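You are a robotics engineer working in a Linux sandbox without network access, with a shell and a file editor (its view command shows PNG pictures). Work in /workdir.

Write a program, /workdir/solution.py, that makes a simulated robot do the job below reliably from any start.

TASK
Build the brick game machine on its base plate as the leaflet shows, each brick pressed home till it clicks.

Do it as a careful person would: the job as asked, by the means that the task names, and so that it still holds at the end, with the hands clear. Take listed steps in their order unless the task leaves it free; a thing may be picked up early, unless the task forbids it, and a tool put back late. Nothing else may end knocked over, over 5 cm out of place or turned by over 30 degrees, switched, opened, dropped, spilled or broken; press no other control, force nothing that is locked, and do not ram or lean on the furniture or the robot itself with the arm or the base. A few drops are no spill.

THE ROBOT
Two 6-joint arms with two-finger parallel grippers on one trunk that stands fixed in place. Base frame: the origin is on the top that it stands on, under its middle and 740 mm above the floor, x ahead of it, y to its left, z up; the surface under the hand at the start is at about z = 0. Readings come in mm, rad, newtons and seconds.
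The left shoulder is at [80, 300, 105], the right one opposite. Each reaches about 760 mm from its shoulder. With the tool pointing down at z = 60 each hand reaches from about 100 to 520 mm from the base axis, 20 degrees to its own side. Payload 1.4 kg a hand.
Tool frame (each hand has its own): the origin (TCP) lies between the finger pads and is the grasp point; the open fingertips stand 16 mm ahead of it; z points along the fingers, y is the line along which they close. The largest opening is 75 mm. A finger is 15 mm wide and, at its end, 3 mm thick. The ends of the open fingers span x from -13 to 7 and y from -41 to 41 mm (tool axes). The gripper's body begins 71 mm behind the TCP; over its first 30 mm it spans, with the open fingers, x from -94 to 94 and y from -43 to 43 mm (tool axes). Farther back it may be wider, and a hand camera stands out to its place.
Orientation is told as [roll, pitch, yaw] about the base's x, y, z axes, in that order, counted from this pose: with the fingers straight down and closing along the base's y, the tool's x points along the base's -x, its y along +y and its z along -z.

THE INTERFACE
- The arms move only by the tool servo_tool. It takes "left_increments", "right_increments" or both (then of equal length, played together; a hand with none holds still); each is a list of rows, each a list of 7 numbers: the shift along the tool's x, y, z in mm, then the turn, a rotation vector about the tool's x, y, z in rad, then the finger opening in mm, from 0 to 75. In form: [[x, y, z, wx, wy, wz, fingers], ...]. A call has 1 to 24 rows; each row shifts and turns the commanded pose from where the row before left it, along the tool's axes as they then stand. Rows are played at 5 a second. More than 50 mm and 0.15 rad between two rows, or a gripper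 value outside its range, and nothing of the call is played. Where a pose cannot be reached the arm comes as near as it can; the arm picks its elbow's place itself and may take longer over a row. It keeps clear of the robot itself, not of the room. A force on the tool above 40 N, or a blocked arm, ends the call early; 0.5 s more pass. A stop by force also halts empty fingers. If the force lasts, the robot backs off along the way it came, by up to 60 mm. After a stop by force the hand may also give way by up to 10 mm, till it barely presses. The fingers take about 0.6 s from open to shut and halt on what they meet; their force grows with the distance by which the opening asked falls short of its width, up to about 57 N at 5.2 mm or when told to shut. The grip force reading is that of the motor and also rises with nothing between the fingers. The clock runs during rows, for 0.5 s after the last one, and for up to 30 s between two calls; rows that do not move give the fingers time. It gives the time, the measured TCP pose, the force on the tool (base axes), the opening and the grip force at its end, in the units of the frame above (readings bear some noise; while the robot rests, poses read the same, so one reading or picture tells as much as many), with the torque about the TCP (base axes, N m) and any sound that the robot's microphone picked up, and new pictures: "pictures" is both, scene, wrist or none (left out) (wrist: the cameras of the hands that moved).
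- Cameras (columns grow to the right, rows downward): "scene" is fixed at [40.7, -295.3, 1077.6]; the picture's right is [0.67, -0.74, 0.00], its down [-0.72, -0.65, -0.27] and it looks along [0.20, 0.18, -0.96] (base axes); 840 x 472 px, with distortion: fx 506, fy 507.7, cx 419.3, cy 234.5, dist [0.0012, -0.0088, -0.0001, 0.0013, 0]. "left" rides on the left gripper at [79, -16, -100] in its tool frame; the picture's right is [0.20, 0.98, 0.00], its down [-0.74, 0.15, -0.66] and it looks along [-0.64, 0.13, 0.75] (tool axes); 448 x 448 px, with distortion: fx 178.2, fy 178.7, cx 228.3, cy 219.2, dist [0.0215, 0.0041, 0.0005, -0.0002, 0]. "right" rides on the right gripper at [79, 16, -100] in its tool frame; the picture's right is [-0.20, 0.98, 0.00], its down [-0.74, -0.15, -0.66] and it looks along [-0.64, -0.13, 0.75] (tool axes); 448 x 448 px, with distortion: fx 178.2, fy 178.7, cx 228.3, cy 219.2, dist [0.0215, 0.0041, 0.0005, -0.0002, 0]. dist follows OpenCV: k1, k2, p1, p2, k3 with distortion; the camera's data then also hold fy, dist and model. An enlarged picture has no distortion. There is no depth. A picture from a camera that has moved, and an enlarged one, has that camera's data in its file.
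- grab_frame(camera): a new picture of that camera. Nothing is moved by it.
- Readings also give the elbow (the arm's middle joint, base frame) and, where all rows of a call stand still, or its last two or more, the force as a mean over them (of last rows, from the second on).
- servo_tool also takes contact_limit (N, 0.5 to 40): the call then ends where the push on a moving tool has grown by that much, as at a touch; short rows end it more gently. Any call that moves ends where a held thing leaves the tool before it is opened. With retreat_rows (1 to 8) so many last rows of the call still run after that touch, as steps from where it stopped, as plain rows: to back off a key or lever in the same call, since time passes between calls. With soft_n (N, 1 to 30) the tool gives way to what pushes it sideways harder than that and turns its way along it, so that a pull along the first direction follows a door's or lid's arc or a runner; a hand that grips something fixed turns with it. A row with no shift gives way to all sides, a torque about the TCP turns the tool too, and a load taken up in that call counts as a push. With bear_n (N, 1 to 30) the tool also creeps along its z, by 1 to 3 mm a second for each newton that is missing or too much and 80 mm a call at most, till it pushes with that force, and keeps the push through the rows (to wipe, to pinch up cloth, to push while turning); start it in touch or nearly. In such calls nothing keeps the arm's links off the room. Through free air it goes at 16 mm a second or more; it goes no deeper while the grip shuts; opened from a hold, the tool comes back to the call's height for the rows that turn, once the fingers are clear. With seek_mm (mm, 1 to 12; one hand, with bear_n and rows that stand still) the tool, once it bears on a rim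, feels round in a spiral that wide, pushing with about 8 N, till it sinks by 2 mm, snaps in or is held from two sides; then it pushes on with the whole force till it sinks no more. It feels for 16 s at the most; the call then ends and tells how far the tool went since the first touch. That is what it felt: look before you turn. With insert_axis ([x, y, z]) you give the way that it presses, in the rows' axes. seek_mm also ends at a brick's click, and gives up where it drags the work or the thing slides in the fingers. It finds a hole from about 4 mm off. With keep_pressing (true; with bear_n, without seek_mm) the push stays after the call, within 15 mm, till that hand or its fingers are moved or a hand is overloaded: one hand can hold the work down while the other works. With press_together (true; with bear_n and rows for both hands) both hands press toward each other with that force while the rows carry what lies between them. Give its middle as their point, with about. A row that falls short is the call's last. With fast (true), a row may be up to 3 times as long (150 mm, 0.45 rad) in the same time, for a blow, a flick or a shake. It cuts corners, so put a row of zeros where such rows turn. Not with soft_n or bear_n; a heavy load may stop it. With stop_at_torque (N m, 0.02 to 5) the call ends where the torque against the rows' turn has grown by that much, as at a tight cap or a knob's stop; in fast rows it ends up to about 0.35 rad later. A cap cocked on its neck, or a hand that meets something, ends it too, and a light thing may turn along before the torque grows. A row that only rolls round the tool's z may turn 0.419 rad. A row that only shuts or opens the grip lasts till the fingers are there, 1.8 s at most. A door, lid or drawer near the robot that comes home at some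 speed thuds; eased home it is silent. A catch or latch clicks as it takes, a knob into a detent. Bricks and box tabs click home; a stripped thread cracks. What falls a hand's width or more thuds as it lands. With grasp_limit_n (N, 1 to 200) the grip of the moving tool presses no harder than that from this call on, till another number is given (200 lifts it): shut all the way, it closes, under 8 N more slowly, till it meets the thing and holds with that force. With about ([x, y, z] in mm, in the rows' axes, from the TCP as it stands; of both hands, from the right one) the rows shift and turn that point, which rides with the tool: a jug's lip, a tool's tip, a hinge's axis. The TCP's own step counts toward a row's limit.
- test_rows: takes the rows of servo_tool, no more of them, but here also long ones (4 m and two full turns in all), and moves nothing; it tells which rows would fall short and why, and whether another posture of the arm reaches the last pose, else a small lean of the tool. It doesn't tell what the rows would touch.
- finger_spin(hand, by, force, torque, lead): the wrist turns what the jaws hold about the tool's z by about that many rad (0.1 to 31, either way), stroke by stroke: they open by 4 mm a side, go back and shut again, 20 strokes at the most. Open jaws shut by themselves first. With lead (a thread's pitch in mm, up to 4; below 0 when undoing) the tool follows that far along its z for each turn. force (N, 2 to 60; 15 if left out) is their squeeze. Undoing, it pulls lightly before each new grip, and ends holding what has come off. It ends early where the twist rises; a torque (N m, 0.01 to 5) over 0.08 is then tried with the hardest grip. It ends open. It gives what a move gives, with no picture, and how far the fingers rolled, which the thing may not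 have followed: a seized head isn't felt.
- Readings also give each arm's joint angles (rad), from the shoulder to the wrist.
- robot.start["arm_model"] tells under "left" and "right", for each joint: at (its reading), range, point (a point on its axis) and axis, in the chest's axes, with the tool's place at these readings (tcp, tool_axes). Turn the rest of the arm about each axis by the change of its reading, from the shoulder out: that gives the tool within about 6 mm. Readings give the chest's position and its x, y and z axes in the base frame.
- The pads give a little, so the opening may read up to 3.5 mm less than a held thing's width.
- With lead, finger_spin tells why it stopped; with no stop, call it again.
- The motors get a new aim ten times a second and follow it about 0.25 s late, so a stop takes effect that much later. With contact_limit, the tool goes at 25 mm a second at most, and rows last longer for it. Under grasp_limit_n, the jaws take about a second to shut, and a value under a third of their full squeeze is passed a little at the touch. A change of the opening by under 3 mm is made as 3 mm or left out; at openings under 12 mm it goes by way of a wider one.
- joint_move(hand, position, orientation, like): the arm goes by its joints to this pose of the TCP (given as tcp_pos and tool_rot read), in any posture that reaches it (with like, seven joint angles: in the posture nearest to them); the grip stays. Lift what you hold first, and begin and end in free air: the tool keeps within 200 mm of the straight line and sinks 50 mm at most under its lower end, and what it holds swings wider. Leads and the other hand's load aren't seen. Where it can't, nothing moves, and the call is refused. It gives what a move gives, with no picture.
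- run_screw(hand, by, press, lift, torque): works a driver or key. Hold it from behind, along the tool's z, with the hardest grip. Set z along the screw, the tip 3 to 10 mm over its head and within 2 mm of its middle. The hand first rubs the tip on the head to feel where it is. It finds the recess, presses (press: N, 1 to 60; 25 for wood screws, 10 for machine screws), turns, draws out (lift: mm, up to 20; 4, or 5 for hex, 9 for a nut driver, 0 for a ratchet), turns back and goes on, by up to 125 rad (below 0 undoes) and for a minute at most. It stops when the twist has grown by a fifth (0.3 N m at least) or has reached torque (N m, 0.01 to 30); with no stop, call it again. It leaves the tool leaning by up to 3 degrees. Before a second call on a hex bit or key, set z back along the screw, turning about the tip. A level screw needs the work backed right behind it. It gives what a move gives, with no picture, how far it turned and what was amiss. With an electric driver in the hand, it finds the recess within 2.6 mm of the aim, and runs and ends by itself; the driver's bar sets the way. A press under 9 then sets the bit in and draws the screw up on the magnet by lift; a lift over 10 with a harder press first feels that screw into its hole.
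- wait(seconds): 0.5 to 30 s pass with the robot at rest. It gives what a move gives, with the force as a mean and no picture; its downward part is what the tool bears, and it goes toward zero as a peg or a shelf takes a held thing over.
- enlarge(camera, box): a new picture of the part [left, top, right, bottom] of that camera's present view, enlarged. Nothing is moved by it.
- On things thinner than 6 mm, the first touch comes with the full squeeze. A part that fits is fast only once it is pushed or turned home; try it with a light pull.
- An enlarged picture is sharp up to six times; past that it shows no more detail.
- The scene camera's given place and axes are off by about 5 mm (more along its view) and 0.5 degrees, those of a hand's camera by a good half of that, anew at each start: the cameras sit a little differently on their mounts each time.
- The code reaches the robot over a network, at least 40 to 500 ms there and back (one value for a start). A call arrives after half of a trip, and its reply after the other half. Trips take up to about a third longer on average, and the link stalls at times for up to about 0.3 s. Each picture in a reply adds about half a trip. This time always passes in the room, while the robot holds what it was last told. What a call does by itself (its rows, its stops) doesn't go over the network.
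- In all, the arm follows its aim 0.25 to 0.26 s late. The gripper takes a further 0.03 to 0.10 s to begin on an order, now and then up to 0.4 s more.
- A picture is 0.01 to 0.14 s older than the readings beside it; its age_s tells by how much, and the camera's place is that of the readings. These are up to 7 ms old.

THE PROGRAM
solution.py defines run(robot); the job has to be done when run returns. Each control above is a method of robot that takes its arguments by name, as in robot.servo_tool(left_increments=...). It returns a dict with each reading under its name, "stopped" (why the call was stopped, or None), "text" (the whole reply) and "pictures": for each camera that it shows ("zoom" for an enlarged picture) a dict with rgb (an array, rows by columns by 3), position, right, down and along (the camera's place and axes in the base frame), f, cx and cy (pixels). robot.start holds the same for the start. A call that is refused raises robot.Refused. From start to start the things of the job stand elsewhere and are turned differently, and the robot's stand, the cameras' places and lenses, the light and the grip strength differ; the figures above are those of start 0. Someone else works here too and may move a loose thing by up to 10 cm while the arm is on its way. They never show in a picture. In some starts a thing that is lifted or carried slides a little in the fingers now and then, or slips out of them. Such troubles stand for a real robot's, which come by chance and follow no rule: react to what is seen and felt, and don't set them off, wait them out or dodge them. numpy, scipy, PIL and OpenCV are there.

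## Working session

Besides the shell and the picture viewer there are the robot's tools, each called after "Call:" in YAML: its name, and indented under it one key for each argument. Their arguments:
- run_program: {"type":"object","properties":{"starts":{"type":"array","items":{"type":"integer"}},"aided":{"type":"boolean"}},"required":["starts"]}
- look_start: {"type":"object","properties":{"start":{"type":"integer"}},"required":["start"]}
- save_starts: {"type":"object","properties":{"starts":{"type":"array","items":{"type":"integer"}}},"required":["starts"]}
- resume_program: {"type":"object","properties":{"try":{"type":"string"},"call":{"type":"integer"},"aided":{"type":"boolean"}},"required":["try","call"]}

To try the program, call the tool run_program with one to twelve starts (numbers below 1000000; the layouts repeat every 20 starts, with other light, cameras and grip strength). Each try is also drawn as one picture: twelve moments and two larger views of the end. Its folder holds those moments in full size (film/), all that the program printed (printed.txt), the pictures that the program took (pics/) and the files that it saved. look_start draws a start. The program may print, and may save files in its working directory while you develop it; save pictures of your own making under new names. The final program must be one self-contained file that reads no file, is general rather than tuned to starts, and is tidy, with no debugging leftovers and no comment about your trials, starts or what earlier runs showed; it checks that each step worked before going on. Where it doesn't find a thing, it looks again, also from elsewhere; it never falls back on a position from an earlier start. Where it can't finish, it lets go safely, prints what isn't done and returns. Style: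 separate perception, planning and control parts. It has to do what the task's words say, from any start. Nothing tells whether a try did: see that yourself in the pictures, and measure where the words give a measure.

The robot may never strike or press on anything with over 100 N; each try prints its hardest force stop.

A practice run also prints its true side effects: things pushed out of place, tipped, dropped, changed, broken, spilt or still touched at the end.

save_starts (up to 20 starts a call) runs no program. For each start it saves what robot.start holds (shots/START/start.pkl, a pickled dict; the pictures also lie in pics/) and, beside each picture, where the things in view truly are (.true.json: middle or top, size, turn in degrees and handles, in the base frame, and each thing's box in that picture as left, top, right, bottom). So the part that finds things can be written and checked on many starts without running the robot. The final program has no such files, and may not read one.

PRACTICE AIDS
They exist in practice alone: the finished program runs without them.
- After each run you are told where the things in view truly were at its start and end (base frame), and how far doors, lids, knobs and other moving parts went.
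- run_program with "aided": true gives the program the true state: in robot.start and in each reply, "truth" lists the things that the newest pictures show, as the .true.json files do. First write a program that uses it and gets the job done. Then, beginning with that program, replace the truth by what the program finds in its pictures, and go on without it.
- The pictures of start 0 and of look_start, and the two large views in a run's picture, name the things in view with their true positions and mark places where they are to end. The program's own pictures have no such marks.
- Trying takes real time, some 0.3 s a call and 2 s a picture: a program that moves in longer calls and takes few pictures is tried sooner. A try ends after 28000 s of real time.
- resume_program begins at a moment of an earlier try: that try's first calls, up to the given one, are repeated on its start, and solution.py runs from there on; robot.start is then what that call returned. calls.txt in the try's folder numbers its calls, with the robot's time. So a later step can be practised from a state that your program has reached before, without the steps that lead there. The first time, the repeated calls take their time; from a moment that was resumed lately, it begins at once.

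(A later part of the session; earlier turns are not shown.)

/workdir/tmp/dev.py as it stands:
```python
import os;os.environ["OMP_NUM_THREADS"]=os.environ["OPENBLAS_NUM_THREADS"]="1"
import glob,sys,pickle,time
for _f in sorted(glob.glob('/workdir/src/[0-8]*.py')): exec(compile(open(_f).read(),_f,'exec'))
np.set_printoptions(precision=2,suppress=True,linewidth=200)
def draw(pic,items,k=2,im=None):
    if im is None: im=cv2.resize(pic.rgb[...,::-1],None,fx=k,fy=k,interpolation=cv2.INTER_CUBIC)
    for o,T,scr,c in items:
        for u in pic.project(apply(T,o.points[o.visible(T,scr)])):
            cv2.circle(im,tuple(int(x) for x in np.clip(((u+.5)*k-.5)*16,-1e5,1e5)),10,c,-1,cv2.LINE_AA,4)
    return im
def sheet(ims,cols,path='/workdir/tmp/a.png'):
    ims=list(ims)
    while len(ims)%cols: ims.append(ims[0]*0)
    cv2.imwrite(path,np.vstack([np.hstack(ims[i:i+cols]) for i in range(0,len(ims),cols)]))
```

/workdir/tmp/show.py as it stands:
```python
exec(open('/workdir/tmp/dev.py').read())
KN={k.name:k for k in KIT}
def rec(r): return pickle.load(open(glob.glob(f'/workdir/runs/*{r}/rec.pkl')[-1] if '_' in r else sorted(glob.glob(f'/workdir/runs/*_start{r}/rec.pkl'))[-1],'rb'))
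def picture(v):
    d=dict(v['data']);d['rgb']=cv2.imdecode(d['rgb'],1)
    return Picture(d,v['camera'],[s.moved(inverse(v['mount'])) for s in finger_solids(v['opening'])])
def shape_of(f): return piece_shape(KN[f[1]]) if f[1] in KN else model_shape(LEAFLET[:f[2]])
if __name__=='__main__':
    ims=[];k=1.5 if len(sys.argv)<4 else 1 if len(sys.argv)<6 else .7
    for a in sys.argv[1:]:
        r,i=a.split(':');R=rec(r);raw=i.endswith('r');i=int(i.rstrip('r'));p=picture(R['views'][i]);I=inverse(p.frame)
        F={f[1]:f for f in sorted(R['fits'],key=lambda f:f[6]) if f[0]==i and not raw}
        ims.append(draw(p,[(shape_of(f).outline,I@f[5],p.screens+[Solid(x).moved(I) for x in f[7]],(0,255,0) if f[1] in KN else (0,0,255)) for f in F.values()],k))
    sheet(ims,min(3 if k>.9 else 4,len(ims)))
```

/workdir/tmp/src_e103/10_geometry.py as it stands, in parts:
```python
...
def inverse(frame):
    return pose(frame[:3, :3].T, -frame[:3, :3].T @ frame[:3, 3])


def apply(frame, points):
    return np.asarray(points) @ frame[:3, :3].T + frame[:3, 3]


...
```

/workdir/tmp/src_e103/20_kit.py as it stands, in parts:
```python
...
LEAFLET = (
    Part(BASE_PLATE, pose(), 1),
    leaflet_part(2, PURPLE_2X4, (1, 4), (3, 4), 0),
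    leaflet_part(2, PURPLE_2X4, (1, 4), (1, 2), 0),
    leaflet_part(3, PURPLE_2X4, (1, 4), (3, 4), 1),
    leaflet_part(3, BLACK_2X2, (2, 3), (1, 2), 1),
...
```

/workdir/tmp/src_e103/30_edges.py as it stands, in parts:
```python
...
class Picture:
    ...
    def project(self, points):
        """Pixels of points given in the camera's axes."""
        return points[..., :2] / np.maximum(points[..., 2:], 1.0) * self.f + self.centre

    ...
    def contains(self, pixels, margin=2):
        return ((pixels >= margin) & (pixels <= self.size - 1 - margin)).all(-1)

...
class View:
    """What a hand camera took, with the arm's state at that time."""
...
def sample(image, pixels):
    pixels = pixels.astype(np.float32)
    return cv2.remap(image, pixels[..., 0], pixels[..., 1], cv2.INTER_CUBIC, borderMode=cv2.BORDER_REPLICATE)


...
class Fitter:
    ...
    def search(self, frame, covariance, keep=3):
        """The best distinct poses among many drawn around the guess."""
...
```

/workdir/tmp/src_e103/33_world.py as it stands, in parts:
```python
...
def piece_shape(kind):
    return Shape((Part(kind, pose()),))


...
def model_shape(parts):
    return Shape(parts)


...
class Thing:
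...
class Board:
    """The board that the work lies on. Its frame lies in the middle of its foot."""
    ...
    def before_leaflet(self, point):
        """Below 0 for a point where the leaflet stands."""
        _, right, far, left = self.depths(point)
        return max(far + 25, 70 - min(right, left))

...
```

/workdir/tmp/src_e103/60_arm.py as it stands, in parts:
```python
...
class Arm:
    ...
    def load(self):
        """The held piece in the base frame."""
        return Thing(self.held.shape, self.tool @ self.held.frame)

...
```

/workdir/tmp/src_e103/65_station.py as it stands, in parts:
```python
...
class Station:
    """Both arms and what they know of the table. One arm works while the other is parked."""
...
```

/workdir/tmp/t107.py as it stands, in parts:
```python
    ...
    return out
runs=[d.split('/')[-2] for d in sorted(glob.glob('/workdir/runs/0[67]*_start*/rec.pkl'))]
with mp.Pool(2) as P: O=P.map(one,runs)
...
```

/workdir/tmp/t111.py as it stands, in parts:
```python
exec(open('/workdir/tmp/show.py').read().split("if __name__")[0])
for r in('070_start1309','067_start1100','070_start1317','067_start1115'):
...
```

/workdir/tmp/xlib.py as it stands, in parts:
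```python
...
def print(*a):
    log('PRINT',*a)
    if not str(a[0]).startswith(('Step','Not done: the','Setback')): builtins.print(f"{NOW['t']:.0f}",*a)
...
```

View /workdir/tmp/a.png

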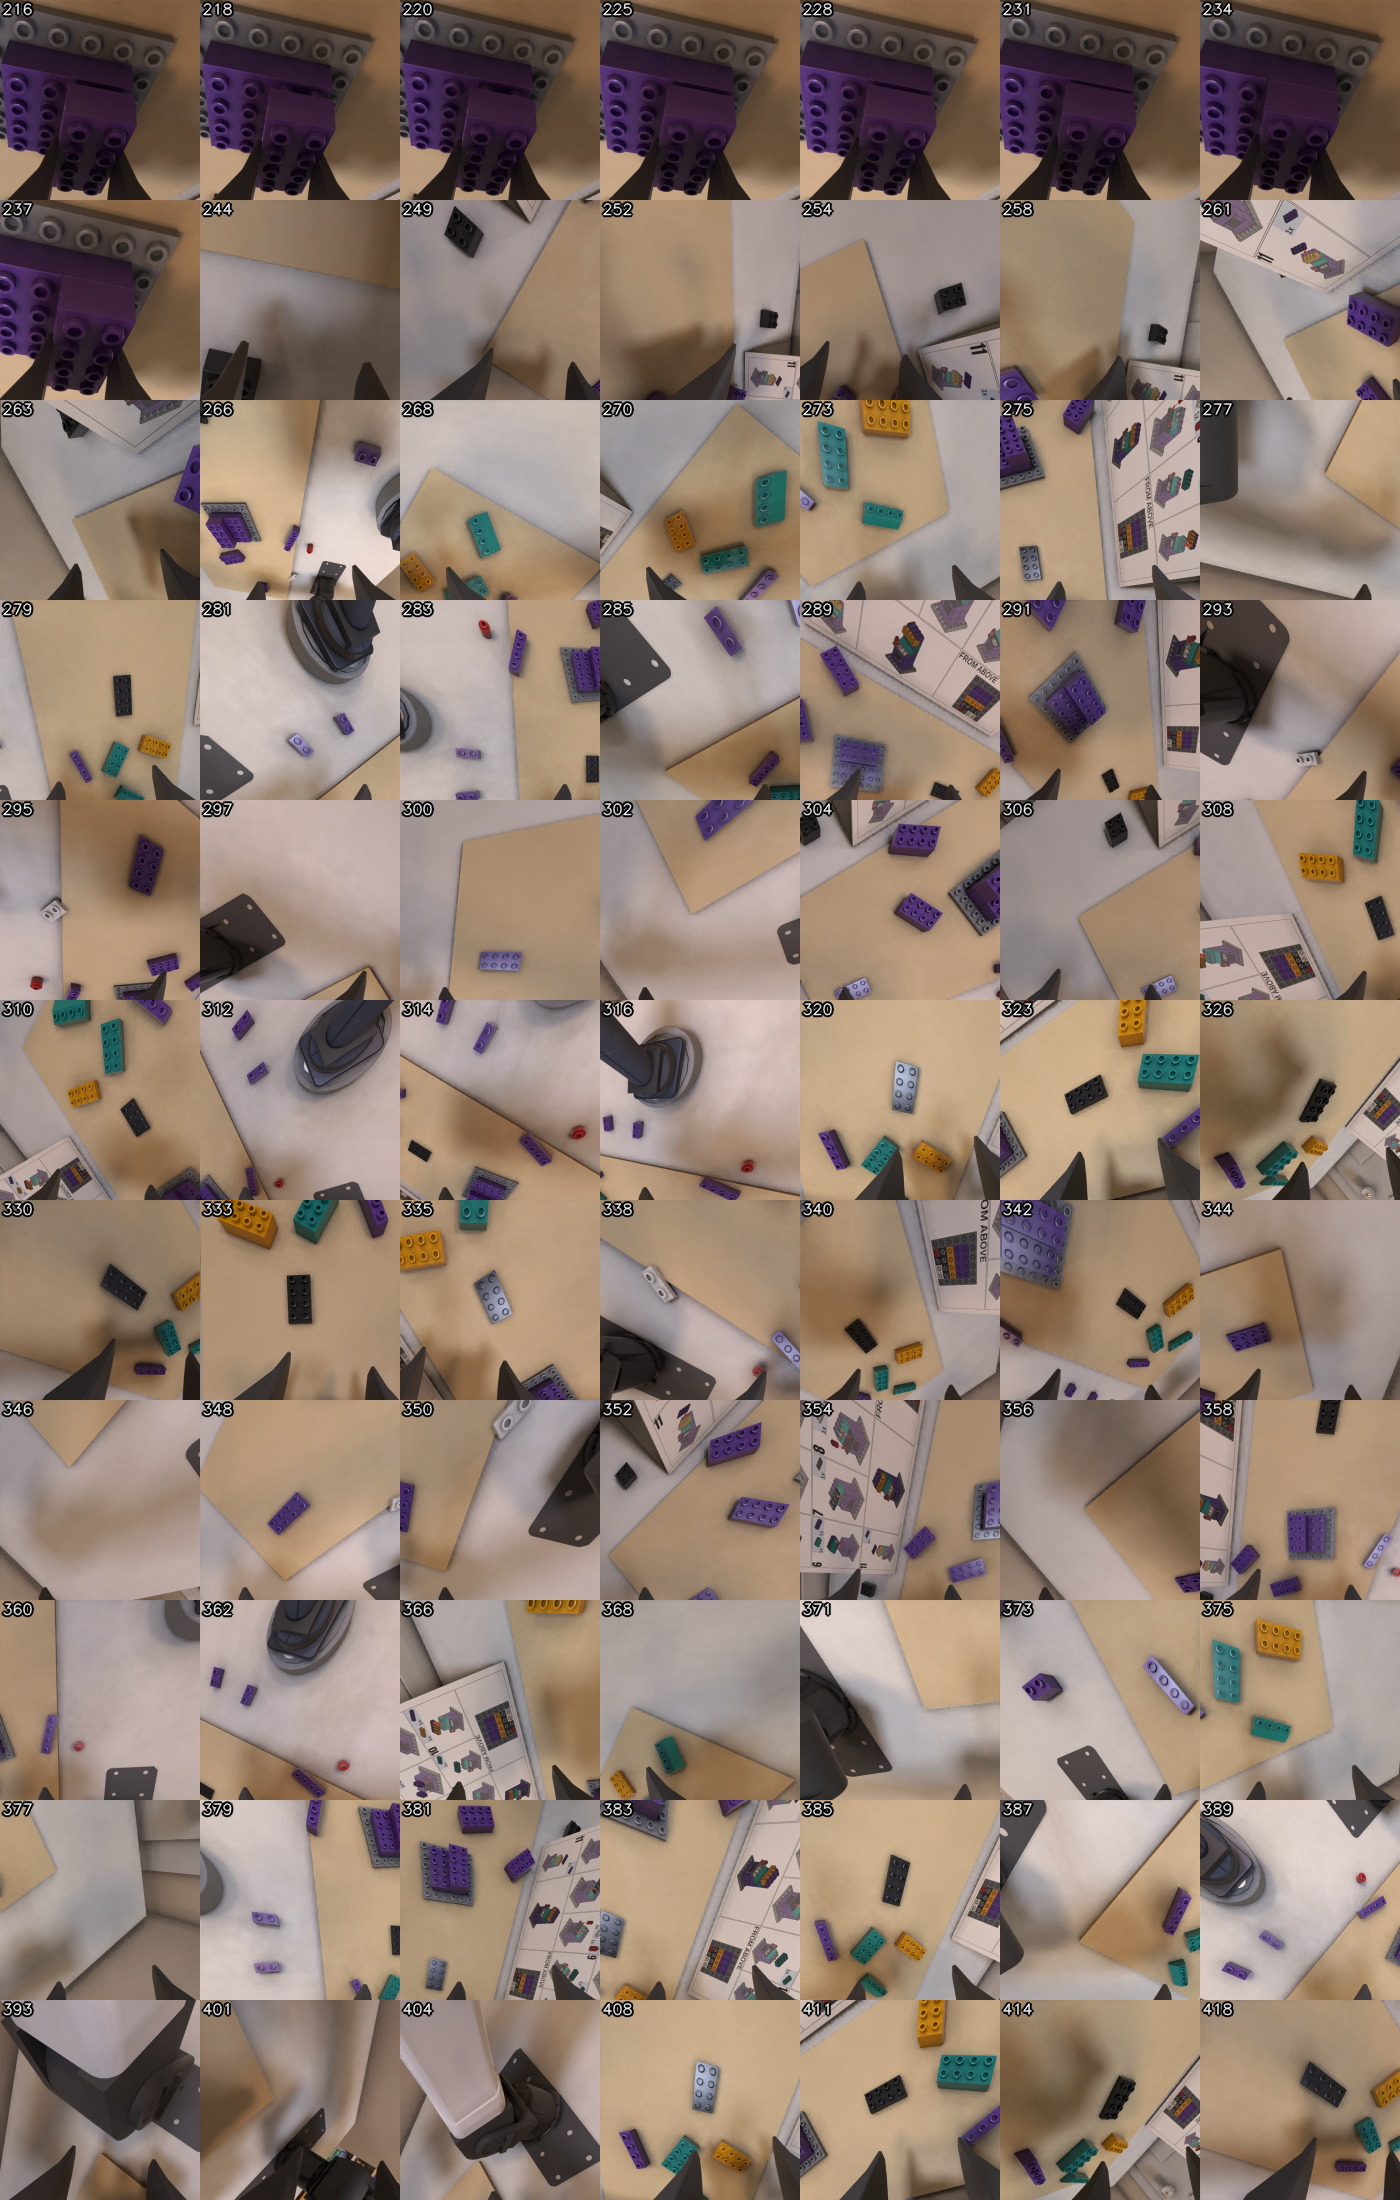

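```bash
cd /workdir; grep -n -i "leaflet" src/*.py | grep -v LEAFLET; grep -n "BOARD_HALF =\|BOARD_HEIGHT =" src/*.py; cat src/50_space.py; python3 - <<'EOF'
import glob,json
for s in range(20):
    T={}
    for f in glob.glob(f'shots/{s}/pics/*.true.json')+glob.glob(f'shots/{s}/*.true.json'):
        j=json.load(open(f)); j=j if isinstance(j,list) else j.get('things',j)
        for t in j:
            if 'brick' not in t['name'] and 'plate' not in t['name']: T[t['name']]={k:v for k,v in t.items() if k not in('name','box')}
    print(s,[(n.split()[-1],*v.values()) for n,v in T.items()])
EOF
```

```text
src/00_head.py:1:"""Builds the brick game machine of the leaflet on its base plate.
src/20_kit.py:4:# The kit and the leaflet
src/20_kit.py:70:def leaflet_part(step, kind, columns, rows, bricks_below, plates_below=0):
src/20_kit.py:81:    leaflet_part(2, PURPLE_2X4, (1, 4), (3, 4), 0),
src/20_kit.py:82:    leaflet_part(2, PURPLE_2X4, (1, 4), (1, 2), 0),
src/20_kit.py:83:    leaflet_part(3, PURPLE_2X4, (1, 4), (3, 4), 1),
src/20_kit.py:84:    leaflet_part(3, BLACK_2X2, (2, 3), (1, 2), 1),
src/20_kit.py:85:    leaflet_part(4, PURPLE_1X2, (1, 1), (1, 2), 1),
src/20_kit.py:86:    leaflet_part(4, PURPLE_1X2, (4, 4), (1, 2), 1),
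src/20_kit.py:87:    leaflet_part(5, PURPLE_2X4, (1, 2), (1, 4), 2),
src/20_kit.py:88:    leaflet_part(5, PURPLE_2X4, (3, 4), (1, 4), 2),
src/20_kit.py:89:    leaflet_part(6, PURPLE_1X4, (1, 4), (4, 4), 3),
src/20_kit.py:90:    leaflet_part(6, TEAL_SLOPE, (1, 4), (2, 3), 3),
src/20_kit.py:91:    leaflet_part(7, BLACK_PLATE, (1, 4), (0, 1), 3),
src/20_kit.py:92:    leaflet_part(8, WHITE_PLATE, (3, 4), (0, 0), 3, 1),
src/20_kit.py:93:    leaflet_part(8, RED_ROUND, (1, 1), (0, 0), 3, 1),
src/20_kit.py:94:    leaflet_part(9, TEAL_2X4, (1, 4), (3, 4), 4),
src/20_kit.py:95:    leaflet_part(10, PURPLE_1X4, (1, 4), (4, 4), 5),
src/20_kit.py:96:    leaflet_part(10, YELLOW_2X4, (1, 4), (2, 3), 5),
src/20_kit.py:97:    leaflet_part(11, PURPLE_PLATE, (1, 4), (3, 4), 6),
src/33_world.py:140:    def before_leaflet(self, point):
src/33_world.py:141:        """Below 0 for a point where the leaflet stands."""
src/35_find.py:158:        if not 110 < areas.sum() < 60000 or place[0] < 0 or self.board and self.board.before_leaflet(place) < 0:
src/50_space.py:99:    """Table, board, and bounds that keep the hands off the leaflet and the walls."""
src/50_space.py:108:    leaflet = block(foot @ turn(0.25 * Y), [0, -half_width, 0], [far, half_width, far])
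src/50_space.py:109:    return blocks + [leaflet, block(foot, [130, -far, 0], [far] * 3),
src/55_grasps.py:207:    """Plans for one part of the leaflet in the world as it now stands. Moves like those tried before cost more."""
src/80_job.py:8:    """Works through the leaflet, part by part."""
src/20_kit.py:17:BOARD_HEIGHT = 9.0
src/20_kit.py:18:BOARD_HALF = np.array([150.0, 400.0])


# =============================================================================
# Planning: free space, routes and viewpoints
# =============================================================================

PARKED = np.array([0, -0.55, 1.55, 1.4, np.pi / 2, 0])
DRAWN_BACK = np.array([-0.25, 1.6, 1.4, np.pi / 2])
HIGHEST_PIECE = 40.0
LEAST_WIDTH = 430.0
LEAST_SLACK = 0.07
HARDEST_PRESS = 34.0
NO_LOAD = np.zeros((0, 3))
SURVEY_BOXES = [(left, 0, left + 216, 216) for left in (0, 116, 232)]


def pressing_aim(chain, q, point, force):
    """The joint aims that make a point of the tool press straight down."""
    return q - chain.jacobian(q, point)[2] * force / JOINT_STIFFNESS


def table_cells(side, near, far):
    """Places in front of the robot that lie between near and far to one side."""
    cells = np.array([(x, side * y, 10.0) for x in range(50, 560, 20) for y in np.arange(near, far, 20)]).reshape(-1, 3)
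    feet = (cells[:, 0] < 125) & (np.abs(np.abs(cells[:, 1]) - 300) < 115)
    return cells[~feet & (norm(cells) > 85)]


@functools.cache
def hand_balls(opening, side):
    """Balls (x, y, z, radius) in the tool frame that cover fingers, gripper, camera and wrist."""
    levels, backs, thicknesses = np.array(FINGER_SECTIONS)[::-1].T
    balls = []
    for z in (16, 13, 9, 4, -2, -9, -18, -29, -42, -52):
        back, thickness = np.interp(z, levels, backs), np.interp(z, levels, thicknesses)
        balls += [(x, way * (opening / 2 + y), z, (TIP - z) / 20)
                  for x in np.linspace(back, 6.5, 3 if z > 0 else 6) for y in (0, thickness) for way in (-1, 1)]
    balls += [(x, y, z, 12) for x in (-86, -58, -30, -2) for y in (-36, -12, 12, 36) for z in (-70, -95)]
    balls += [(-44, 0, z, radius) for z, radius in ((-125, 36), (-166, 46), (-205, 46))]
    balls += [(85, -16 * side, -107, 19), (55, -12 * side, -120, 12), (25, -8 * side, -130, 14)]
    return np.array(balls, float)


def finger_edge_gap(points):
    """How far the nearest of some points of the tool frame lies outside of the fingers' outline, seen from the side."""
    levels, backs, _ = np.array(FINGER_SECTIONS)[::-1].T
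    x, _, z = points.T
    return np.max([x - 7.5, np.minimum(np.interp(z, levels, backs), -7.5) - x, z - TIP], 0).min(initial=np.inf)


def link_balls(chain, q):
    """Balls that cover elbow and forearm; the forearm's tube starts beside the elbow's axis."""
    (_, shoulder, elbow, wrist, *_), axes, _ = chain.skeleton(q)
    corner = wrist - rot(-axes[1] * chain.crook) @ (wrist - elbow) * np.cos(chain.crook)
    return np.c_[[(shoulder + 2 * elbow) / 3, elbow, *np.linspace(corner, wrist, 5)], [42, 55, 48, 38, 38, 38, 50]]


def link_block(start, end, across, radius):
    along = unit(end - start)
    return block(pose(np.c_[np.cross(across, along), across, along], start),
                 [-radius, -radius, 0], [radius, radius, norm(end - start)])


def arm_blocks(chain, q):
    """Upper arm, forearm and hand."""
    points, axes, tool = chain.skeleton(q)
    return [link_block(points[1], points[2], axes[1], 40), link_block(points[2], points[3], axes[1], 40),
            block(tool, [-100, -70, -260], [105, 70, 20])]


def stand_blocks(arms):
    """The camera pole and the arms' feet, amply."""
    blocks = [block(pose(), [-52, -52, 0], [52, 52, 45]), block(pose(), [-150, -40, 0], [35, 40, 900])]
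    for arm in arms:
        foot = shift(arm.chain.base * (X + Y))
        blocks += [block(foot, [-38, -102, 0], [38, 102, 10]), block(foot, [-38, -38, 0], [38, 38, 60]),
                   block(foot, [-52, -52, 60], [56, 52, 140])]
    return blocks


def stand_gaps(chain, points):
    """How far the points lie outside of the margin that the robot keeps from its feet, shoulders and pole."""
    def beyond(*excesses):
        return np.sqrt(sum(np.maximum(excess, 0) ** 2 for excess in excesses))

    x, y, z = points.T
    ahead, aside = np.abs(x - chain.base[0]), np.abs(np.abs(y) - abs(chain.base[1]))
    return np.min([beyond(ahead - 37, aside - 101, z - 10) - 7, beyond(ahead - 5, aside - 77, np.abs(z - 43)) - 35,
                   beyond(np.hypot(x, y) - 40, z - 30) - 17, beyond(x + 0.1 * z, np.abs(y)) - 30,
                   beyond(x, np.abs(y) - 200, z - 90) - 20], 0)


def upper_arm_gaps(shoulder, elbow, points):
    along = np.clip((points - shoulder) @ (elbow - shoulder) / norm(elbow - shoulder) ** 2, 0, 1)
    return norm(points - shoulder - np.outer(along, elbow - shoulder)) - np.interp(along, [0, 0.5], [37, 24])


def room_blocks(world):
    """Table, board, and bounds that keep the hands off the leaflet and the walls."""
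    far, board = 2000, world.board
    if board is None:
        blocks = [block(pose(), [-far] * 3, [far, far, HIGHEST_PIECE])]
        foot, half_width, right, left = shift(480 * X), far, LEAST_WIDTH, LEAST_WIDTH
    else:
        blocks = [block(pose(), [-far] * 3, [far, far, 0]), block(board.frame, [*-BOARD_HALF, -far], [*BOARD_HALF, BOARD_HEIGHT])]
        foot, half_width = board.frame @ shift((BOARD_HALF[0] + 30) * X), 235
        right, left = (max(board.extent(side) + 140, LEAST_WIDTH) for side in (-1, 1))
    leaflet = block(foot @ turn(0.25 * Y), [0, -half_width, 0], [far, half_width, far])
    return blocks + [leaflet, block(foot, [130, -far, 0], [far] * 3),
                     block(pose(), [-far, left, 0], [far] * 3), block(pose(), [-far] * 3, [far, -right, far])]


class Blocks:
    """Boxes, stacked for quick measuring."""

    def __init__(self, blocks):
        frames = np.array([frame for frame, _ in blocks])
        self.axes, self.halves = frames[:, :3, :3], np.array([half for _, half in blocks])[:, None]
        self.middles = frames[:, None, :3, 3] @ self.axes

    def distances(self, points):
        beyond = np.abs(points @ self.axes - self.middles) - self.halves
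        outside = np.maximum(beyond, 0)
        deepest = np.maximum(np.maximum(beyond[..., 0], beyond[..., 1]), beyond[..., 2])
        return (np.sqrt(np.einsum("bni,bni->bn", outside, outside)) + np.minimum(deepest, 0)).min(0)

    def clearance(self, frame, balls):
        return (self.distances(apply(frame, balls[:, :3])) - balls[:, 3]).min()


class Space:
    """The room that one arm has among the given things, which are widened by a margin."""

    def __init__(self, arm, arms, world, things, margin=0.0):
        self.arm = arm
        blocks = room_blocks(world) + [each for thing in things for each in thing.blocks]
        blocks = [(frame, half + margin * (1 - np.abs(frame[2, :3]))) for frame, half in blocks]
        self.room = Blocks(blocks)
        self.other_arm = Blocks([each for other in arms if other is not arm for each in arm_blocks(other.chain, PARKED)])

    def posture(self, tool, slack=LEAST_SLACK):
        q = self.arm.calibration.solve(tool)
        return q if self.arm.chain.slack(q) >= slack else None

    def clearance(self, q, opening, load=NO_LOAD):
        return min(self.room_clearance(q, opening, load), self.own_clearance(q, opening))

    def room_clearance(self, q, opening, load=NO_LOAD):
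        """The least gap between the surroundings and the arm with the points of its load."""
        balls = np.r_[hand_balls(round(opening), self.arm.side), np.c_[load, np.zeros(len(load))]]
        return min(self.room.clearance(self.arm.calibration.tool(q), balls),
                   self.room.clearance(pose(), link_balls(self.arm.chain, q)))

    def own_clearance(self, q, opening):
        """Roughly how much hand and forearm have to spare before the robot stops them short of itself."""
        chain, hand = self.arm.chain, hand_balls(round(opening), self.arm.side)
        (_, shoulder, elbow, *_), _, tool = chain.skeleton(q)
        points, radii = np.split(np.r_[np.c_[apply(tool, hand[:, :3]), hand[:, 3]], link_balls(chain, q)[2:]], [3], 1)
        gaps = np.minimum(stand_gaps(chain, points), self.other_arm.distances(points)) - radii[:, 0]
        return min(gaps.min(), (upper_arm_gaps(shoulder, elbow, points[:len(hand)]) - hand[:, 3]).min())

    def balking(self, q, point, force, opening):
        """How far the aim for a push, which lies deep below the tool, reaches into what the robot may refuse."""
        return max(0, 10 - self.own_clearance(pressing_aim(self.arm.chain, q, point, force), opening))

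    def route(self, start, goal, opening, load=NO_LOAD):
        """Postures that lead from start to goal, over things or drawn back where need be."""
        def detours(q):
            lifted = [q + lift * np.array([0, -1, 0.3, 0, 0, 0]) for lift in (0.12, 0.3)]
            drawn_back = np.r_[q[0], DRAWN_BACK, q[5]]
            return [[], lifted[:1], lifted[1:], [drawn_back], [lifted[0], drawn_back]]

        def travel(path):
            return np.r_[0, np.cumsum(norm(np.diff(path, axis=0) * [350, 350, 300, 220, 170, 100]))]

        def shortfall(path):
            marks = travel(path)
            for gone in np.arange(8, marks[-1], 16):
                q = np.array([np.interp(gone, marks, column) for column in path.T])
                wanted = min(22, first + 0.15 * gone, last + 0.15 * (marks[-1] - gone)) - 2
                yield wanted - self.clearance(q, opening, load)

        first, last = (self.clearance(q, opening, load) for q in (start, goal))
        paths = [np.array([start, *out, *back[::-1], goal]) for out in detours(start) for back in detours(goal)]
        for path in sorted(paths, key=lambda path: travel(path)[-1]):
            if all(missing <= 0 for missing in shortfall(path)):
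                return list(path[1:])
        return list(min(paths, key=lambda path: sum(max(missing, 0) for missing in shortfall(path)))[1:])

    def viewpoints(self, centre, distance, asides=(0, 0.55, -0.55)):
        """Postures that show a point in the free half of the hand's picture, the steepest view first."""
        mount = self.arm.calibration.mount
        bearing = np.arctan2(*(centre - self.arm.chain.base)[1::-1])
        tools = [tool_pose(ORIGIN, bearing, lean, sway) @ turn(Z * roll) for lean in np.arange(-1.0, 0.45, 0.2)
                 for sway in np.arange(-0.6, 0.65, 0.2) for roll in np.arange(-2.4, 2.5, 0.6)]
        for aside in asides:
            sight = mount[:3, :3] @ unit(np.array([aside, -0.52, 1]))
            for tool in sorted(tools, key=lambda tool: tool[2, :3] @ sight):
                tool[:3, 3] = centre - tool[:3, :3] @ (mount[:3, 3] + distance * sight)
                q = self.posture(tool) if tool[2, :3] @ sight < -0.5 else None
                if q is not None and q[1] > -0.7 and q[2] < 2.5 and self.clearance(q, FULL_OPENING) > 20:
                    yield q

    def cover(self, cells, variant=0):
        """Few postures, each with a box of the hand's picture, that together show the cells from above."""
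        arm, lens, random = self.arm, Picture(self.arm.lens, pose()), np.random.default_rng(variant)
        room = Solid(box([-58, -58, 0], [58, 58, 140])).moved(shift(arm.chain.base * (X + Y)))
        fingers = [solid.moved(inverse(arm.calibration.mount)) for solid in finger_solids(FULL_OPENING, 2)]
        shots = []
        for q in random.uniform([-1.3, -0.7, 1.0, 1.2, 0.8, -1.9], [1.7, 0.4, 2.1, 1.45, 2.35, 1.9], (1800, 6)):
            if arm.chain.forward(q)[2, 3] < 110 or self.clearance(q, FULL_OPENING) < 20:
                continue
            camera = arm.calibration.tool(q) @ arm.calibration.mount
            seen, eye = apply(inverse(camera), cells), camera[:3, 3]
            good = (norm(seen) < 450) & (eye[2] > 0.72 * norm(seen)) & ~room.blocks(cells, eye, 0)
            for finger in fingers:
                good &= ~finger.blocks(seen, ORIGIN, 12)
            pixels, margin = lens.project(seen), 36 * lens.f / np.maximum(seen[:, 2:], 1)
            shots += [(q, area, good & ((pixels - margin > area[:2]) & (pixels + margin < area[2:])).all(1))
                      for area in SURVEY_BOXES]
        shown, chosen = np.array([shot[2] for shot in shots]), []
        while shown.sum(1).max() > 1:
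            best = shown.sum(1).argmax()
            chosen.append(shots[best][:2])
            shown = shown[:, ~shown[best]]
        return sorted(chosen, key=lambda shot: (shot[0][5] > 0, shot[0][0] * np.sign(shot[0][5])))

    def diverse_viewpoints(self, centre, count, distances):
        """Views of a point from postures that differ as much as they can, the steepest view first."""
        options = []
        for distance in distances:
            if len(options) < 5 * count:
                options += itertools.islice(self.viewpoints(centre, distance, (-0.2, 0.2)), 50 * count)
        options, chosen = np.array(options), options[:1]
        while len(chosen) < min(count, len(options)):
            chosen.append(options[norm((options[:, None] - chosen) * [2, 2, 2, 2, 2, 1]).min(1).argmax()])
        return chosen

    def release_pose(self, held, opening, spots):
        """The tool's pose that lays the held piece on the first spot it can, tipped as little as need be."""
        for spot, tip in itertools.product(spots, sorted(np.arange(-0.4, 0.41, 0.1), key=abs)):
            tool = spot @ inverse(held.frame) @ shift(held.centre) @ turn(tip * Y) @ shift(-held.centre)
            tool[2, 3] += apply(spot, held.shape.extremes)[:, 2].min() - apply(tool, held.extremes)[:, 2].min()
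            q = self.posture(tool, 0.05)
            if q is not None and self.posture(shift(30 * Z) @ tool, 0.05) is not None and self.clearance(q, opening) > -2:
                return tool
        return None

    def fingertip_pose(self, point, along, force):
        """Cost and pose of the tool to press down on a point of a row of studs with the shut fingers."""
        options = []
        for yaw, pitch, roll in itertools.product(np.arange(4) * np.pi / 2, np.arange(-0.8, 0.65, 0.2), (0, -0.4, 0.4)):
            tool = tool_pose(ORIGIN, along + yaw, pitch, roll)
            tip = np.array([np.clip(-30 * pitch, FINGER_SECTIONS[0][1], 6.5), 0, TIP])
            tool[:3, 3] = point - apply(tool, tip)
            q, above = self.posture(tool), self.posture(shift(20 * Z) @ tool)
            if q is None or above is None or self.arm.chain.slack(pressing_aim(self.arm.chain, q, tip, HARDEST_PRESS)) < 0.03:
                continue
            if self.clearance(self.arm.calibration.solve(shift(4 * Z) @ tool), 0) > 2:
                strain = norm(self.arm.chain.jacobian(q, tip)[2, 3:]) + 60 * (yaw % np.pi > 1) + 50 * abs(pitch)
                options.append((strain + 10 * self.balking(q, tip, force, 0), tool))
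        return min(options, key=lambda option: option[0], default=(np.inf, None))
0 []
1 []
2 []
3 []
4 []
5 []
6 []
7 []
8 []
9 []
10 []
11 []
12 []
13 []
14 []
15 []
16 []
17 []
18 [('board', [325.0, -29.0, 5.0], [800.0, 300.0, 9.0], -90.0, 0, [0.0, 9.0])]
19 []
```

```bash
cd /workdir; cat tmp/x.py; sed -n '1,140p' tmp/xlib.py | cut -c1-260; ls -d runs/0[4-7]*_start*05 runs/0[4-7]*_start*25 2>/dev/null; ls runs/070_start1305
```

```text
LIMIT=3600;RESUME=None;DEVLOOK=False

import pickle,time,traceback,builtins
np.set_printoptions(precision=2,suppress=True,linewidth=220)
LOGF=open('dev.txt','w');REC=dict(pulses=[],views=[],fits=[]);NOW=dict(t=0,call=0,pic=0)
def log(*a): builtins.print(f"[{NOW['t']:.0f} c{NOW['call']} v{len(REC['views'])-1}]",*a,file=LOGF,flush=True)
def print(*a):
    log('PRINT',*a)
    if not str(a[0]).startswith(('Step','Not done: the','Setback')): builtins.print(f"{NOW['t']:.0f}",*a)
class Spy:
    def __init__(s,r):
        s.r=r;s.start=dict(r.start)
        if RESUME: s.start['pictures']=pickle.load(open(f'/workdir/runs/{RESUME[0]}/rec.pkl','rb'))['start']['pictures']
        s.Refused=r.Refused
    def __getattr__(s,n):
        def f(**k):
            if NOW['t']>LIMIT: raise KeyboardInterrupt
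            x=getattr(s.r,n)(**k);NOW['call']+=1;NOW['t']=x.get('t',NOW['t'])
            if x.get('heard'): log('HEARD',x['heard'],'|',[f.name for f in traceback.extract_stack() if f.name not in ('_','f','play')][-2:])
            elif 'heard' in x['text']: log('LOSTSOUND',n,x['text'][-200:])
            if x.get('stopped'): log('STOPPED',x['stopped'],[l for l in x['text'].split('\n') if not l.startswith(('left','right','chest','t:'))])
            if 'out of reach' in x['text']: log('SHORT',[l for l in x['text'].split('\n') if 'out of reach' in l],[f.name for f in traceback.extract_stack() if f.name not in ('_','f','play')][-3:])
            return x
        return f
def wrapm(owner,name):
    def deco(w):
        old=getattr(owner,name) if owner else globals()[name]
        def f(*a,**k): return w(old,*a,**k)
        setattr(owner,name,f) if owner else globals().__setitem__(name,f)
    return deco
DEG=np.array([1,1,1,57.3,57.3,57.3])
def desc(t): return f"{t.kind.name} {t.centre.round()} y{np.degrees(heading(t.frame)):.0f} t{np.degrees(np.arccos(np.clip(t.frame[2,2],-1,1))):.0f} s{t.score:.2f}"
@wrapm(Arm,'take')
def _(o,a,area):
    v=o(a,area);d=dict(v.data);d['rgb']=cv2.imencode('.jpg',d['rgb'],[cv2.IMWRITE_JPEG_QUALITY,97,cv2.IMWRITE_JPEG_SAMPLING_FACTOR,cv2.IMWRITE_JPEG_SAMPLING_FACTOR_444])[1]
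    w=JOB[0].world
    REC['views'].append(dict(data=d,hand=a.hand,q=v.q,camera=v.camera,mount=a.calibration.mount,opening=v.opening,board=w.board and w.board.frame,model=w.model and (w.model.frame.copy(),len(w.model.shape.parts))));return v
@wrapm(Arm,'nudge')
def _(o,a,e,J):
    q=a.q.copy();K=(a.bands.copy(),a.stiction.copy());aims=[];p=a.play
    a.play=lambda A,*r:(aims.append(np.array(A)),p(A,*r))
    try:o(a,e,J)
    finally:del a.play
    REC['pulses'].append((a.hand,q,aims[0]-q,a.q-q,K,e))
@wrapm(None,'refit')
def _(o,p,t,c,f=()):
    r=o(p,t,c,f);REC['fits'].append((len(REC['views'])-1,t.kind.name,len(t.shape.parts),t.frame.copy(),c,r.frame.copy(),r.score,[x.extremes for x in f]));return r
@wrapm(None,'pieces_in')
def _(o,v,*a):
    r=o(v,*a)
    if JOB[0].world.pieces:log('  found',[desc(t) for t in r if t.score>.4])
    return r
@wrapm(None,'mount_from_fingertips')
def _(o,v):
    r=o(v);log('mount',round(r[1],2));return r
@wrapm(Job,'prepare')
def _(o,j):
    r=o(j);log('board',j.world.board.frame[:2,3],heading(j.world.board.frame),'offsets',[a.calibration.offsets*1e3 for a in j.arms])
    for t in j.world.things:log('  ',desc(t))
    return r
@wrapm(None,'pick_up')
def _(o,s,m):
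    log(f'PICK #{LEAFLET.index(JOB[0].missing[0])}',desc(m.piece),m.arm.hand,f'own {s.space(m.arm).own_clearance(m.arm.calibration.solve(m.piece.frame@m.grasp.tool),m.grasp.opening):.0f} cost {m.cost:.1f} facing {m.grasp.facing} pitch {m.grasp.pitch:.2f} studs
    o(s,m);log('  held',m.arm.opening,f'{m.arm.held.score:.2f}',twist_between(inverse(m.grasp.tool),m.arm.held.frame)*DEG)
@wrapm(None,'close_in')
def _(o,a,p,g,m):
    n=len(REC['pulses']);o(a,p,g,m);log('  grasp err',twist_between(p.frame@g.tool,a.tool)*DEG,'pulses',len(REC['pulses'])-n,f"s{REC['fits'][-1][6]:.2f}")
@wrapm(Seating,'observe')
def _(o,s,*a):
    o(s,*a);log('    ',[f.name for f in traceback.extract_stack() if f.name not in ('_','f','clicks')][-1][:5],getattr(s.arm,'asked',0),'miss',s.miss*DEG,f'{s.arm.held.score:.2f} {s.model.score:.2f}','F',s.arm.force,'W',s.seat[:3,3].round(1),(s.model.frame[2,:
@wrapm(Seating,'run')
def _(o,s):
    r=o(s);log('SEATED',s.part.kind.name);return r
@wrapm(None,'press_with_fingertips')
def _(o,s,p):
    n=len(s.sounds);o(s,p);log('FINGERTIP',p.part.kind.name,p.top.round(),'click' in s.sounds[n:])
@wrapm(Arm,'press')
def _(o,a,p,f,*t):
    o(a,p,f,*t);a.asked=f
    if not a.held: log('     tip',f,'F',a.force,apply(inverse(JOB[0].world.model.frame)@a.tool,p).round(1))
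@wrapm(Seating,'let_go')
def _(o,s):
    o(s)
    if DEVLOOK: s.arm.look(s.model.extremes)
@wrapm(Job,'prepare')
def _(o,j):
    if RESUME is None: return o(j)
    R=pickle.load(open(f'/workdir/runs/{RESUME[0]}/rec.pkl','rb'));restore(j,R['snaps'][RESUME[1]]);NOW['call']=RESUME[1];return True
@wrapm(Job,'build')
def _(o,j):
    try:o(j)
    except Exception as e:
        if not isinstance(e,Setback):print(traceback.format_exc()[-900:])
        raise
@wrapm(Arm,'allows')
def _(o,*a):
    r=o(*a);log('  allows',r);return r
@wrapm(None,'likeliest_offset')
def _(o,f):
    r=o(f)
    if f:log('    offset',r,'after',f[-1])
    return r
for _n in ('look_around','search_table','find_model','inspect_model'):
    @wrapm(Station,_n)
    def _(o,*a,_n=_n):
        log(_n);return o(*a)
JOB=[];SNAPS={}
@wrapm(Job,'__init__')
def _(o,j,r): o(j,r);JOB.append(j)
def snap():
    j=JOB[0];w=j.world
    SNAPS[NOW['call']]=pickle.loads(pickle.dumps(dict(arms=[dict(aim=a.aim,push=a.push,bands=a.bands,stiction=a.stiction,fingers=a.fingers,given_mount=a.given_mount,mount=a.calibration.mount,offsets=a.calibration.offsets,q=a.q) for a in j.arms],board=w.board.f
def restore(j,S):
    for a,d in zip(j.arms,S['arms']):
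        d=dict(d);a.calibration.mount=d.pop('mount');a.calibration.offsets=d.pop('offsets');a.__dict__.update(d)
    w=j.world;w.board=Board(S['board'] if S['board'].ndim>1 else shift([*S['board']+BOARD_HALF,0]));w.model=Thing(model_shape(LEAFLET[:S['model'][1]]),S['model'][0]);K={k.name:k for k in KIT}
    w.pieces=[Thing(piece_shape(K[n]),f,.8) for n,f in S['pieces']]
@wrapm(None,'run')
def _(o,robot):
    try: o(Spy(robot))
    except KeyboardInterrupt: print('LIMIT')
    except Exception: print(traceback.format_exc()[-900:])
    finally:
        builtins.print('built',17-len(JOB[0].missing),'t',round(NOW['t']),'cpu',round(time.process_time()));REC['snaps']=SNAPS;REC['start']=robot.start
        size=len(pickle.dumps(REC))
        for v in REC['views']:
            if size<36e6: break
            old=v['data']['rgb'];v['data']['rgb']=cv2.imencode('.jpg',cv2.imdecode(old,1),[cv2.IMWRITE_JPEG_QUALITY,80])[1];size-=len(old)-len(v['data']['rgb'])
        pickle.dump(REC,open('rec.pkl','wb'))
runs/040_start405
runs/046_start605
runs/051_start805
runs/061_start1005
runs/070_start1305
runs/072_start1405
calls.txt
dev.txt
film
film.png
pics
printed.txt
rec.pkl
solution.py
```

```bash
cd /workdir && cat > tmp/t113.py <<'EOF'
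exec(open('/workdir/tmp/show.py').read().split("if __name__")[0])
ims=[];seen=set()
for d in sorted(glob.glob('/workdir/runs/0[67]*_start*/rec.pkl'),key=lambda d:int(d.split('start')[1].split('/')[0])%20):
    r=d.split('/')[-2];L=int(r[9:])%20
    if L in seen or r[:3] in('068','069'): continue
    seen.add(L);R=rec(r);B=R['views'][-1]['board'];row=[]
    P=[picture(v) for v in R['views'][:40]]
    for side in(1,-1):
        x,y=np.mgrid[270:130:-1.,side*200+75:side*200-75:-1.];G=apply(B,np.dstack([x,y,0*x]).reshape(-1,3)).reshape(*x.shape,3)
        best=None
        for p in P:
            u=p.project(apply(inverse(p.frame),G));w=p.contains(u);s=w[50:125,45:105].mean()+.3*w.mean()
            if best is None or s>best[0]:best=s,p,u,w
        _,p,u,w=best;im=np.ascontiguousarray((sample(p.rgb,u)*w[...,None])[...,::-1]).astype(np.uint8)
        cv2.line(im,(75,0),(75,140),(0,255,0),1);cv2.line(im,(0,90),(150,90),(0,255,0),1);cv2.putText(im,f'{L}{"LR"[side<0]}',(2,134),0,.45,(0,0,255));im[0]=im[:,0]=255
        ims.append(im)
    if L==5:print(B[:2,3],apply(inverse(B),np.array([566,351,12.])),Board(B).before_leaflet(np.array([566,351,12.])))
sheet(ims,10)
EOF
python3 tmp/t113.py
```

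```text
[336.  84.] [230. 267.  12.] -55.0
```

View /workdir/tmp/a.png

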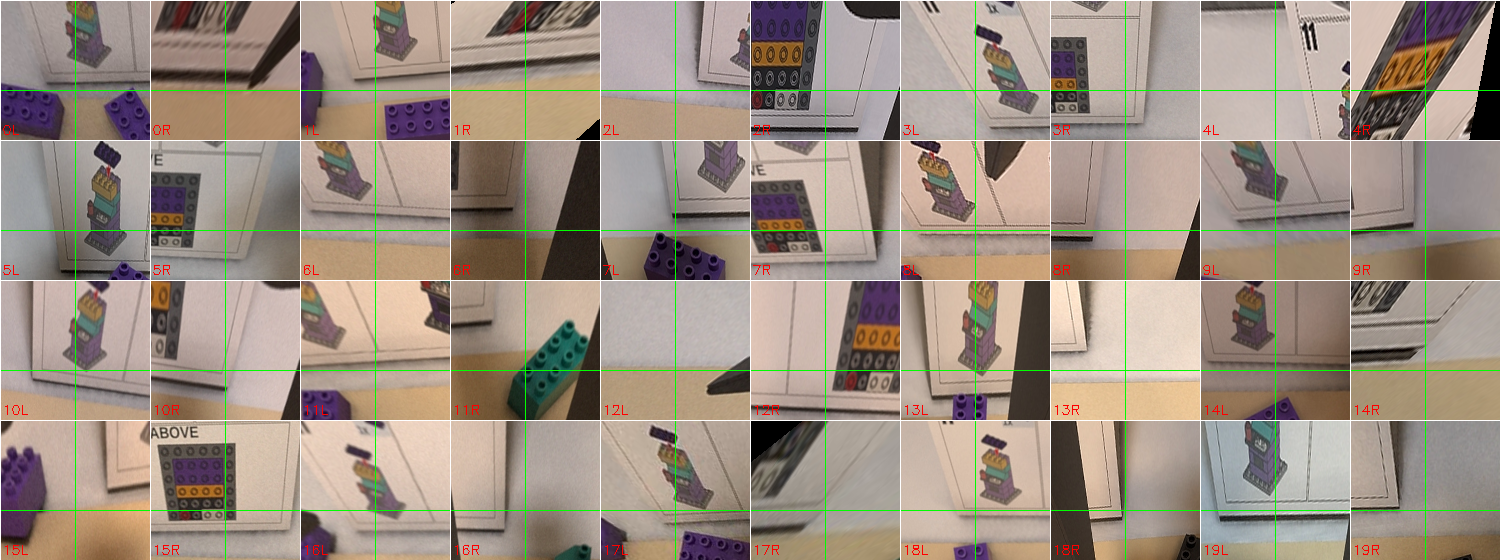

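```bash
cd /workdir; grep -n "class Calibration" -A40 src/15_arm_model.py | head -60; sed -n '28,42p' src/60_arm.py
```

```text
95:class Calibration:
96-    """Where tool and hand camera truly are, given the motors' angles and the way each last went far."""
97-
98-    GEAR_PLAY = np.array([2.4, 0.8, 0.6, 2.0, 1.7, 1.2]) * 1e-3
99-    SAG_PER_MM = np.array([0, 8, 10, 0, 0, 0]) * 1e-3 / 300
100-    USUAL_ERROR = np.array([4.5, 5.0, 3.0, 0.025, 0.04, 0.045])
101-    HAND_CENTRE = np.array([-44.0, 0, -130.0])
102-
103-    def __init__(self, chain, mount):
104-        self.chain = chain
105-        middle = chain.solve(tool_pose(chain.base + [290, 0, -25]))
106-        self._usual_offsets = np.linalg.solve(chain.jacobian(middle), np.diag(self.USUAL_ERROR))
107-        self.set_mount(mount)
108-
109-    def set_mount(self, mount):
110-        self._measured_mount = mount
111-        self.adjust(np.zeros(9))
112-
113-    def adjust(self, values):
114-        """Takes the tool's error amid the workspace, then a turn of the camera about the fingertips, in usual sizes."""
115-        self.offsets = self._usual_offsets @ values[:6]
116-        self.mount = shift(TIP * Z) @ turn(values[6:] * 0.004) @ shift(-TIP * Z) @ self._measured_mount
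117-
118-    def deviation(self, q):
119-        return self.offsets - self.SAG_PER_MM * self.chain.jacobian(q, self.HAND_CENTRE)[2]
120-
121-    def tool(self, q, push=0.0):
122-        return self.chain.forward(q + self.deviation(q) - self.GEAR_PLAY * push)
123-
124-    def solve(self, tool):
125-        q = self.chain.solve(tool)
126-        return None if q is None else q - self.deviation(q)
    def __init__(self, robot, hand, sounds):
        self.robot, self.hand, self.side = robot, hand, HANDS[hand]
        self.chain = Chain(robot.start["arm_model"][hand], np.round(robot.start["chest position"]), self.side)
        self.lens = robot.start["pictures"][hand]
        self.sounds = sounds
        self._read(robot.start)
        self.aim = self.q.copy()
        self.push = np.zeros(6)
        self.bands, self.stiction = np.array([self.BAND] * 2), self.STICTION.copy()
        self.fingers = FULL_OPENING
        self.pace = 45.0  # mm to a row on long ways
        self.held = self.grasp = None
        self.given_mount = inverse(self.chain.forward(self.q)) @ camera_frame(self.lens)
        self.calibration = Calibration(self.chain, self.given_mount)
```

```bash
cd /workdir && cat > tmp/recview.py <<'EOF'
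exec(open('/workdir/tmp/show.py').read().split("if __name__")[0])
import types
def station_of(R,snap=0):
    st=Station(types.SimpleNamespace(start=R['start']));S=R['snaps'][sorted(R['snaps'])[snap]]
    for a,d in zip(st.arms,S['arms']):
        d=dict(d);a.calibration.mount=d.pop('mount');a.calibration.offsets=d.pop('offsets');a.__dict__.update(d)
    w=st.world;w.board=Board(S['board']);w.model=Thing(model_shape(LEAFLET[:S['model'][1]]),S['model'][0])
    w.pieces=[Thing(piece_shape(KN[n]),f,.8) for n,f in S['pieces']]
    return st
def view_of(st,v):
    d=dict(v['data']);d['rgb']=cv2.imdecode(d['rgb'],1)
    return View(d,next(a for a in st.arms if a.hand==v['hand']).calibration,v['q'],np.zeros(6),v['opening'])
def survey_count(r):
    import re
    return 1+int(re.search(r' v(\d+)\] board',open(f'/workdir/runs/{r}/dev.txt').read())[1])
DEVRUNS=sorted((d.split('/')[-2] for d in glob.glob('/workdir/runs/0[4-9]*_start*/rec.pkl') if d.split('/')[-2][:3] in('040','041','046','048','067','070')),key=lambda r:(int(r[9:])%20,-int(r[:3])))
EOF
sed -i -e '1s#.*#exec(open("/workdir/tmp/recview.py").read())#' -e "s#P=\[picture(v) for v in R\['views'\]\[:40\]\]#st=station_of(R);P=[view_of(st,v).picture() for v in R['views'][:survey_count(r)]]#" tmp/t113.py && python3 tmp/t113.py
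```

```text
[336.  84.] [230. 267.  12.] -55.0
```

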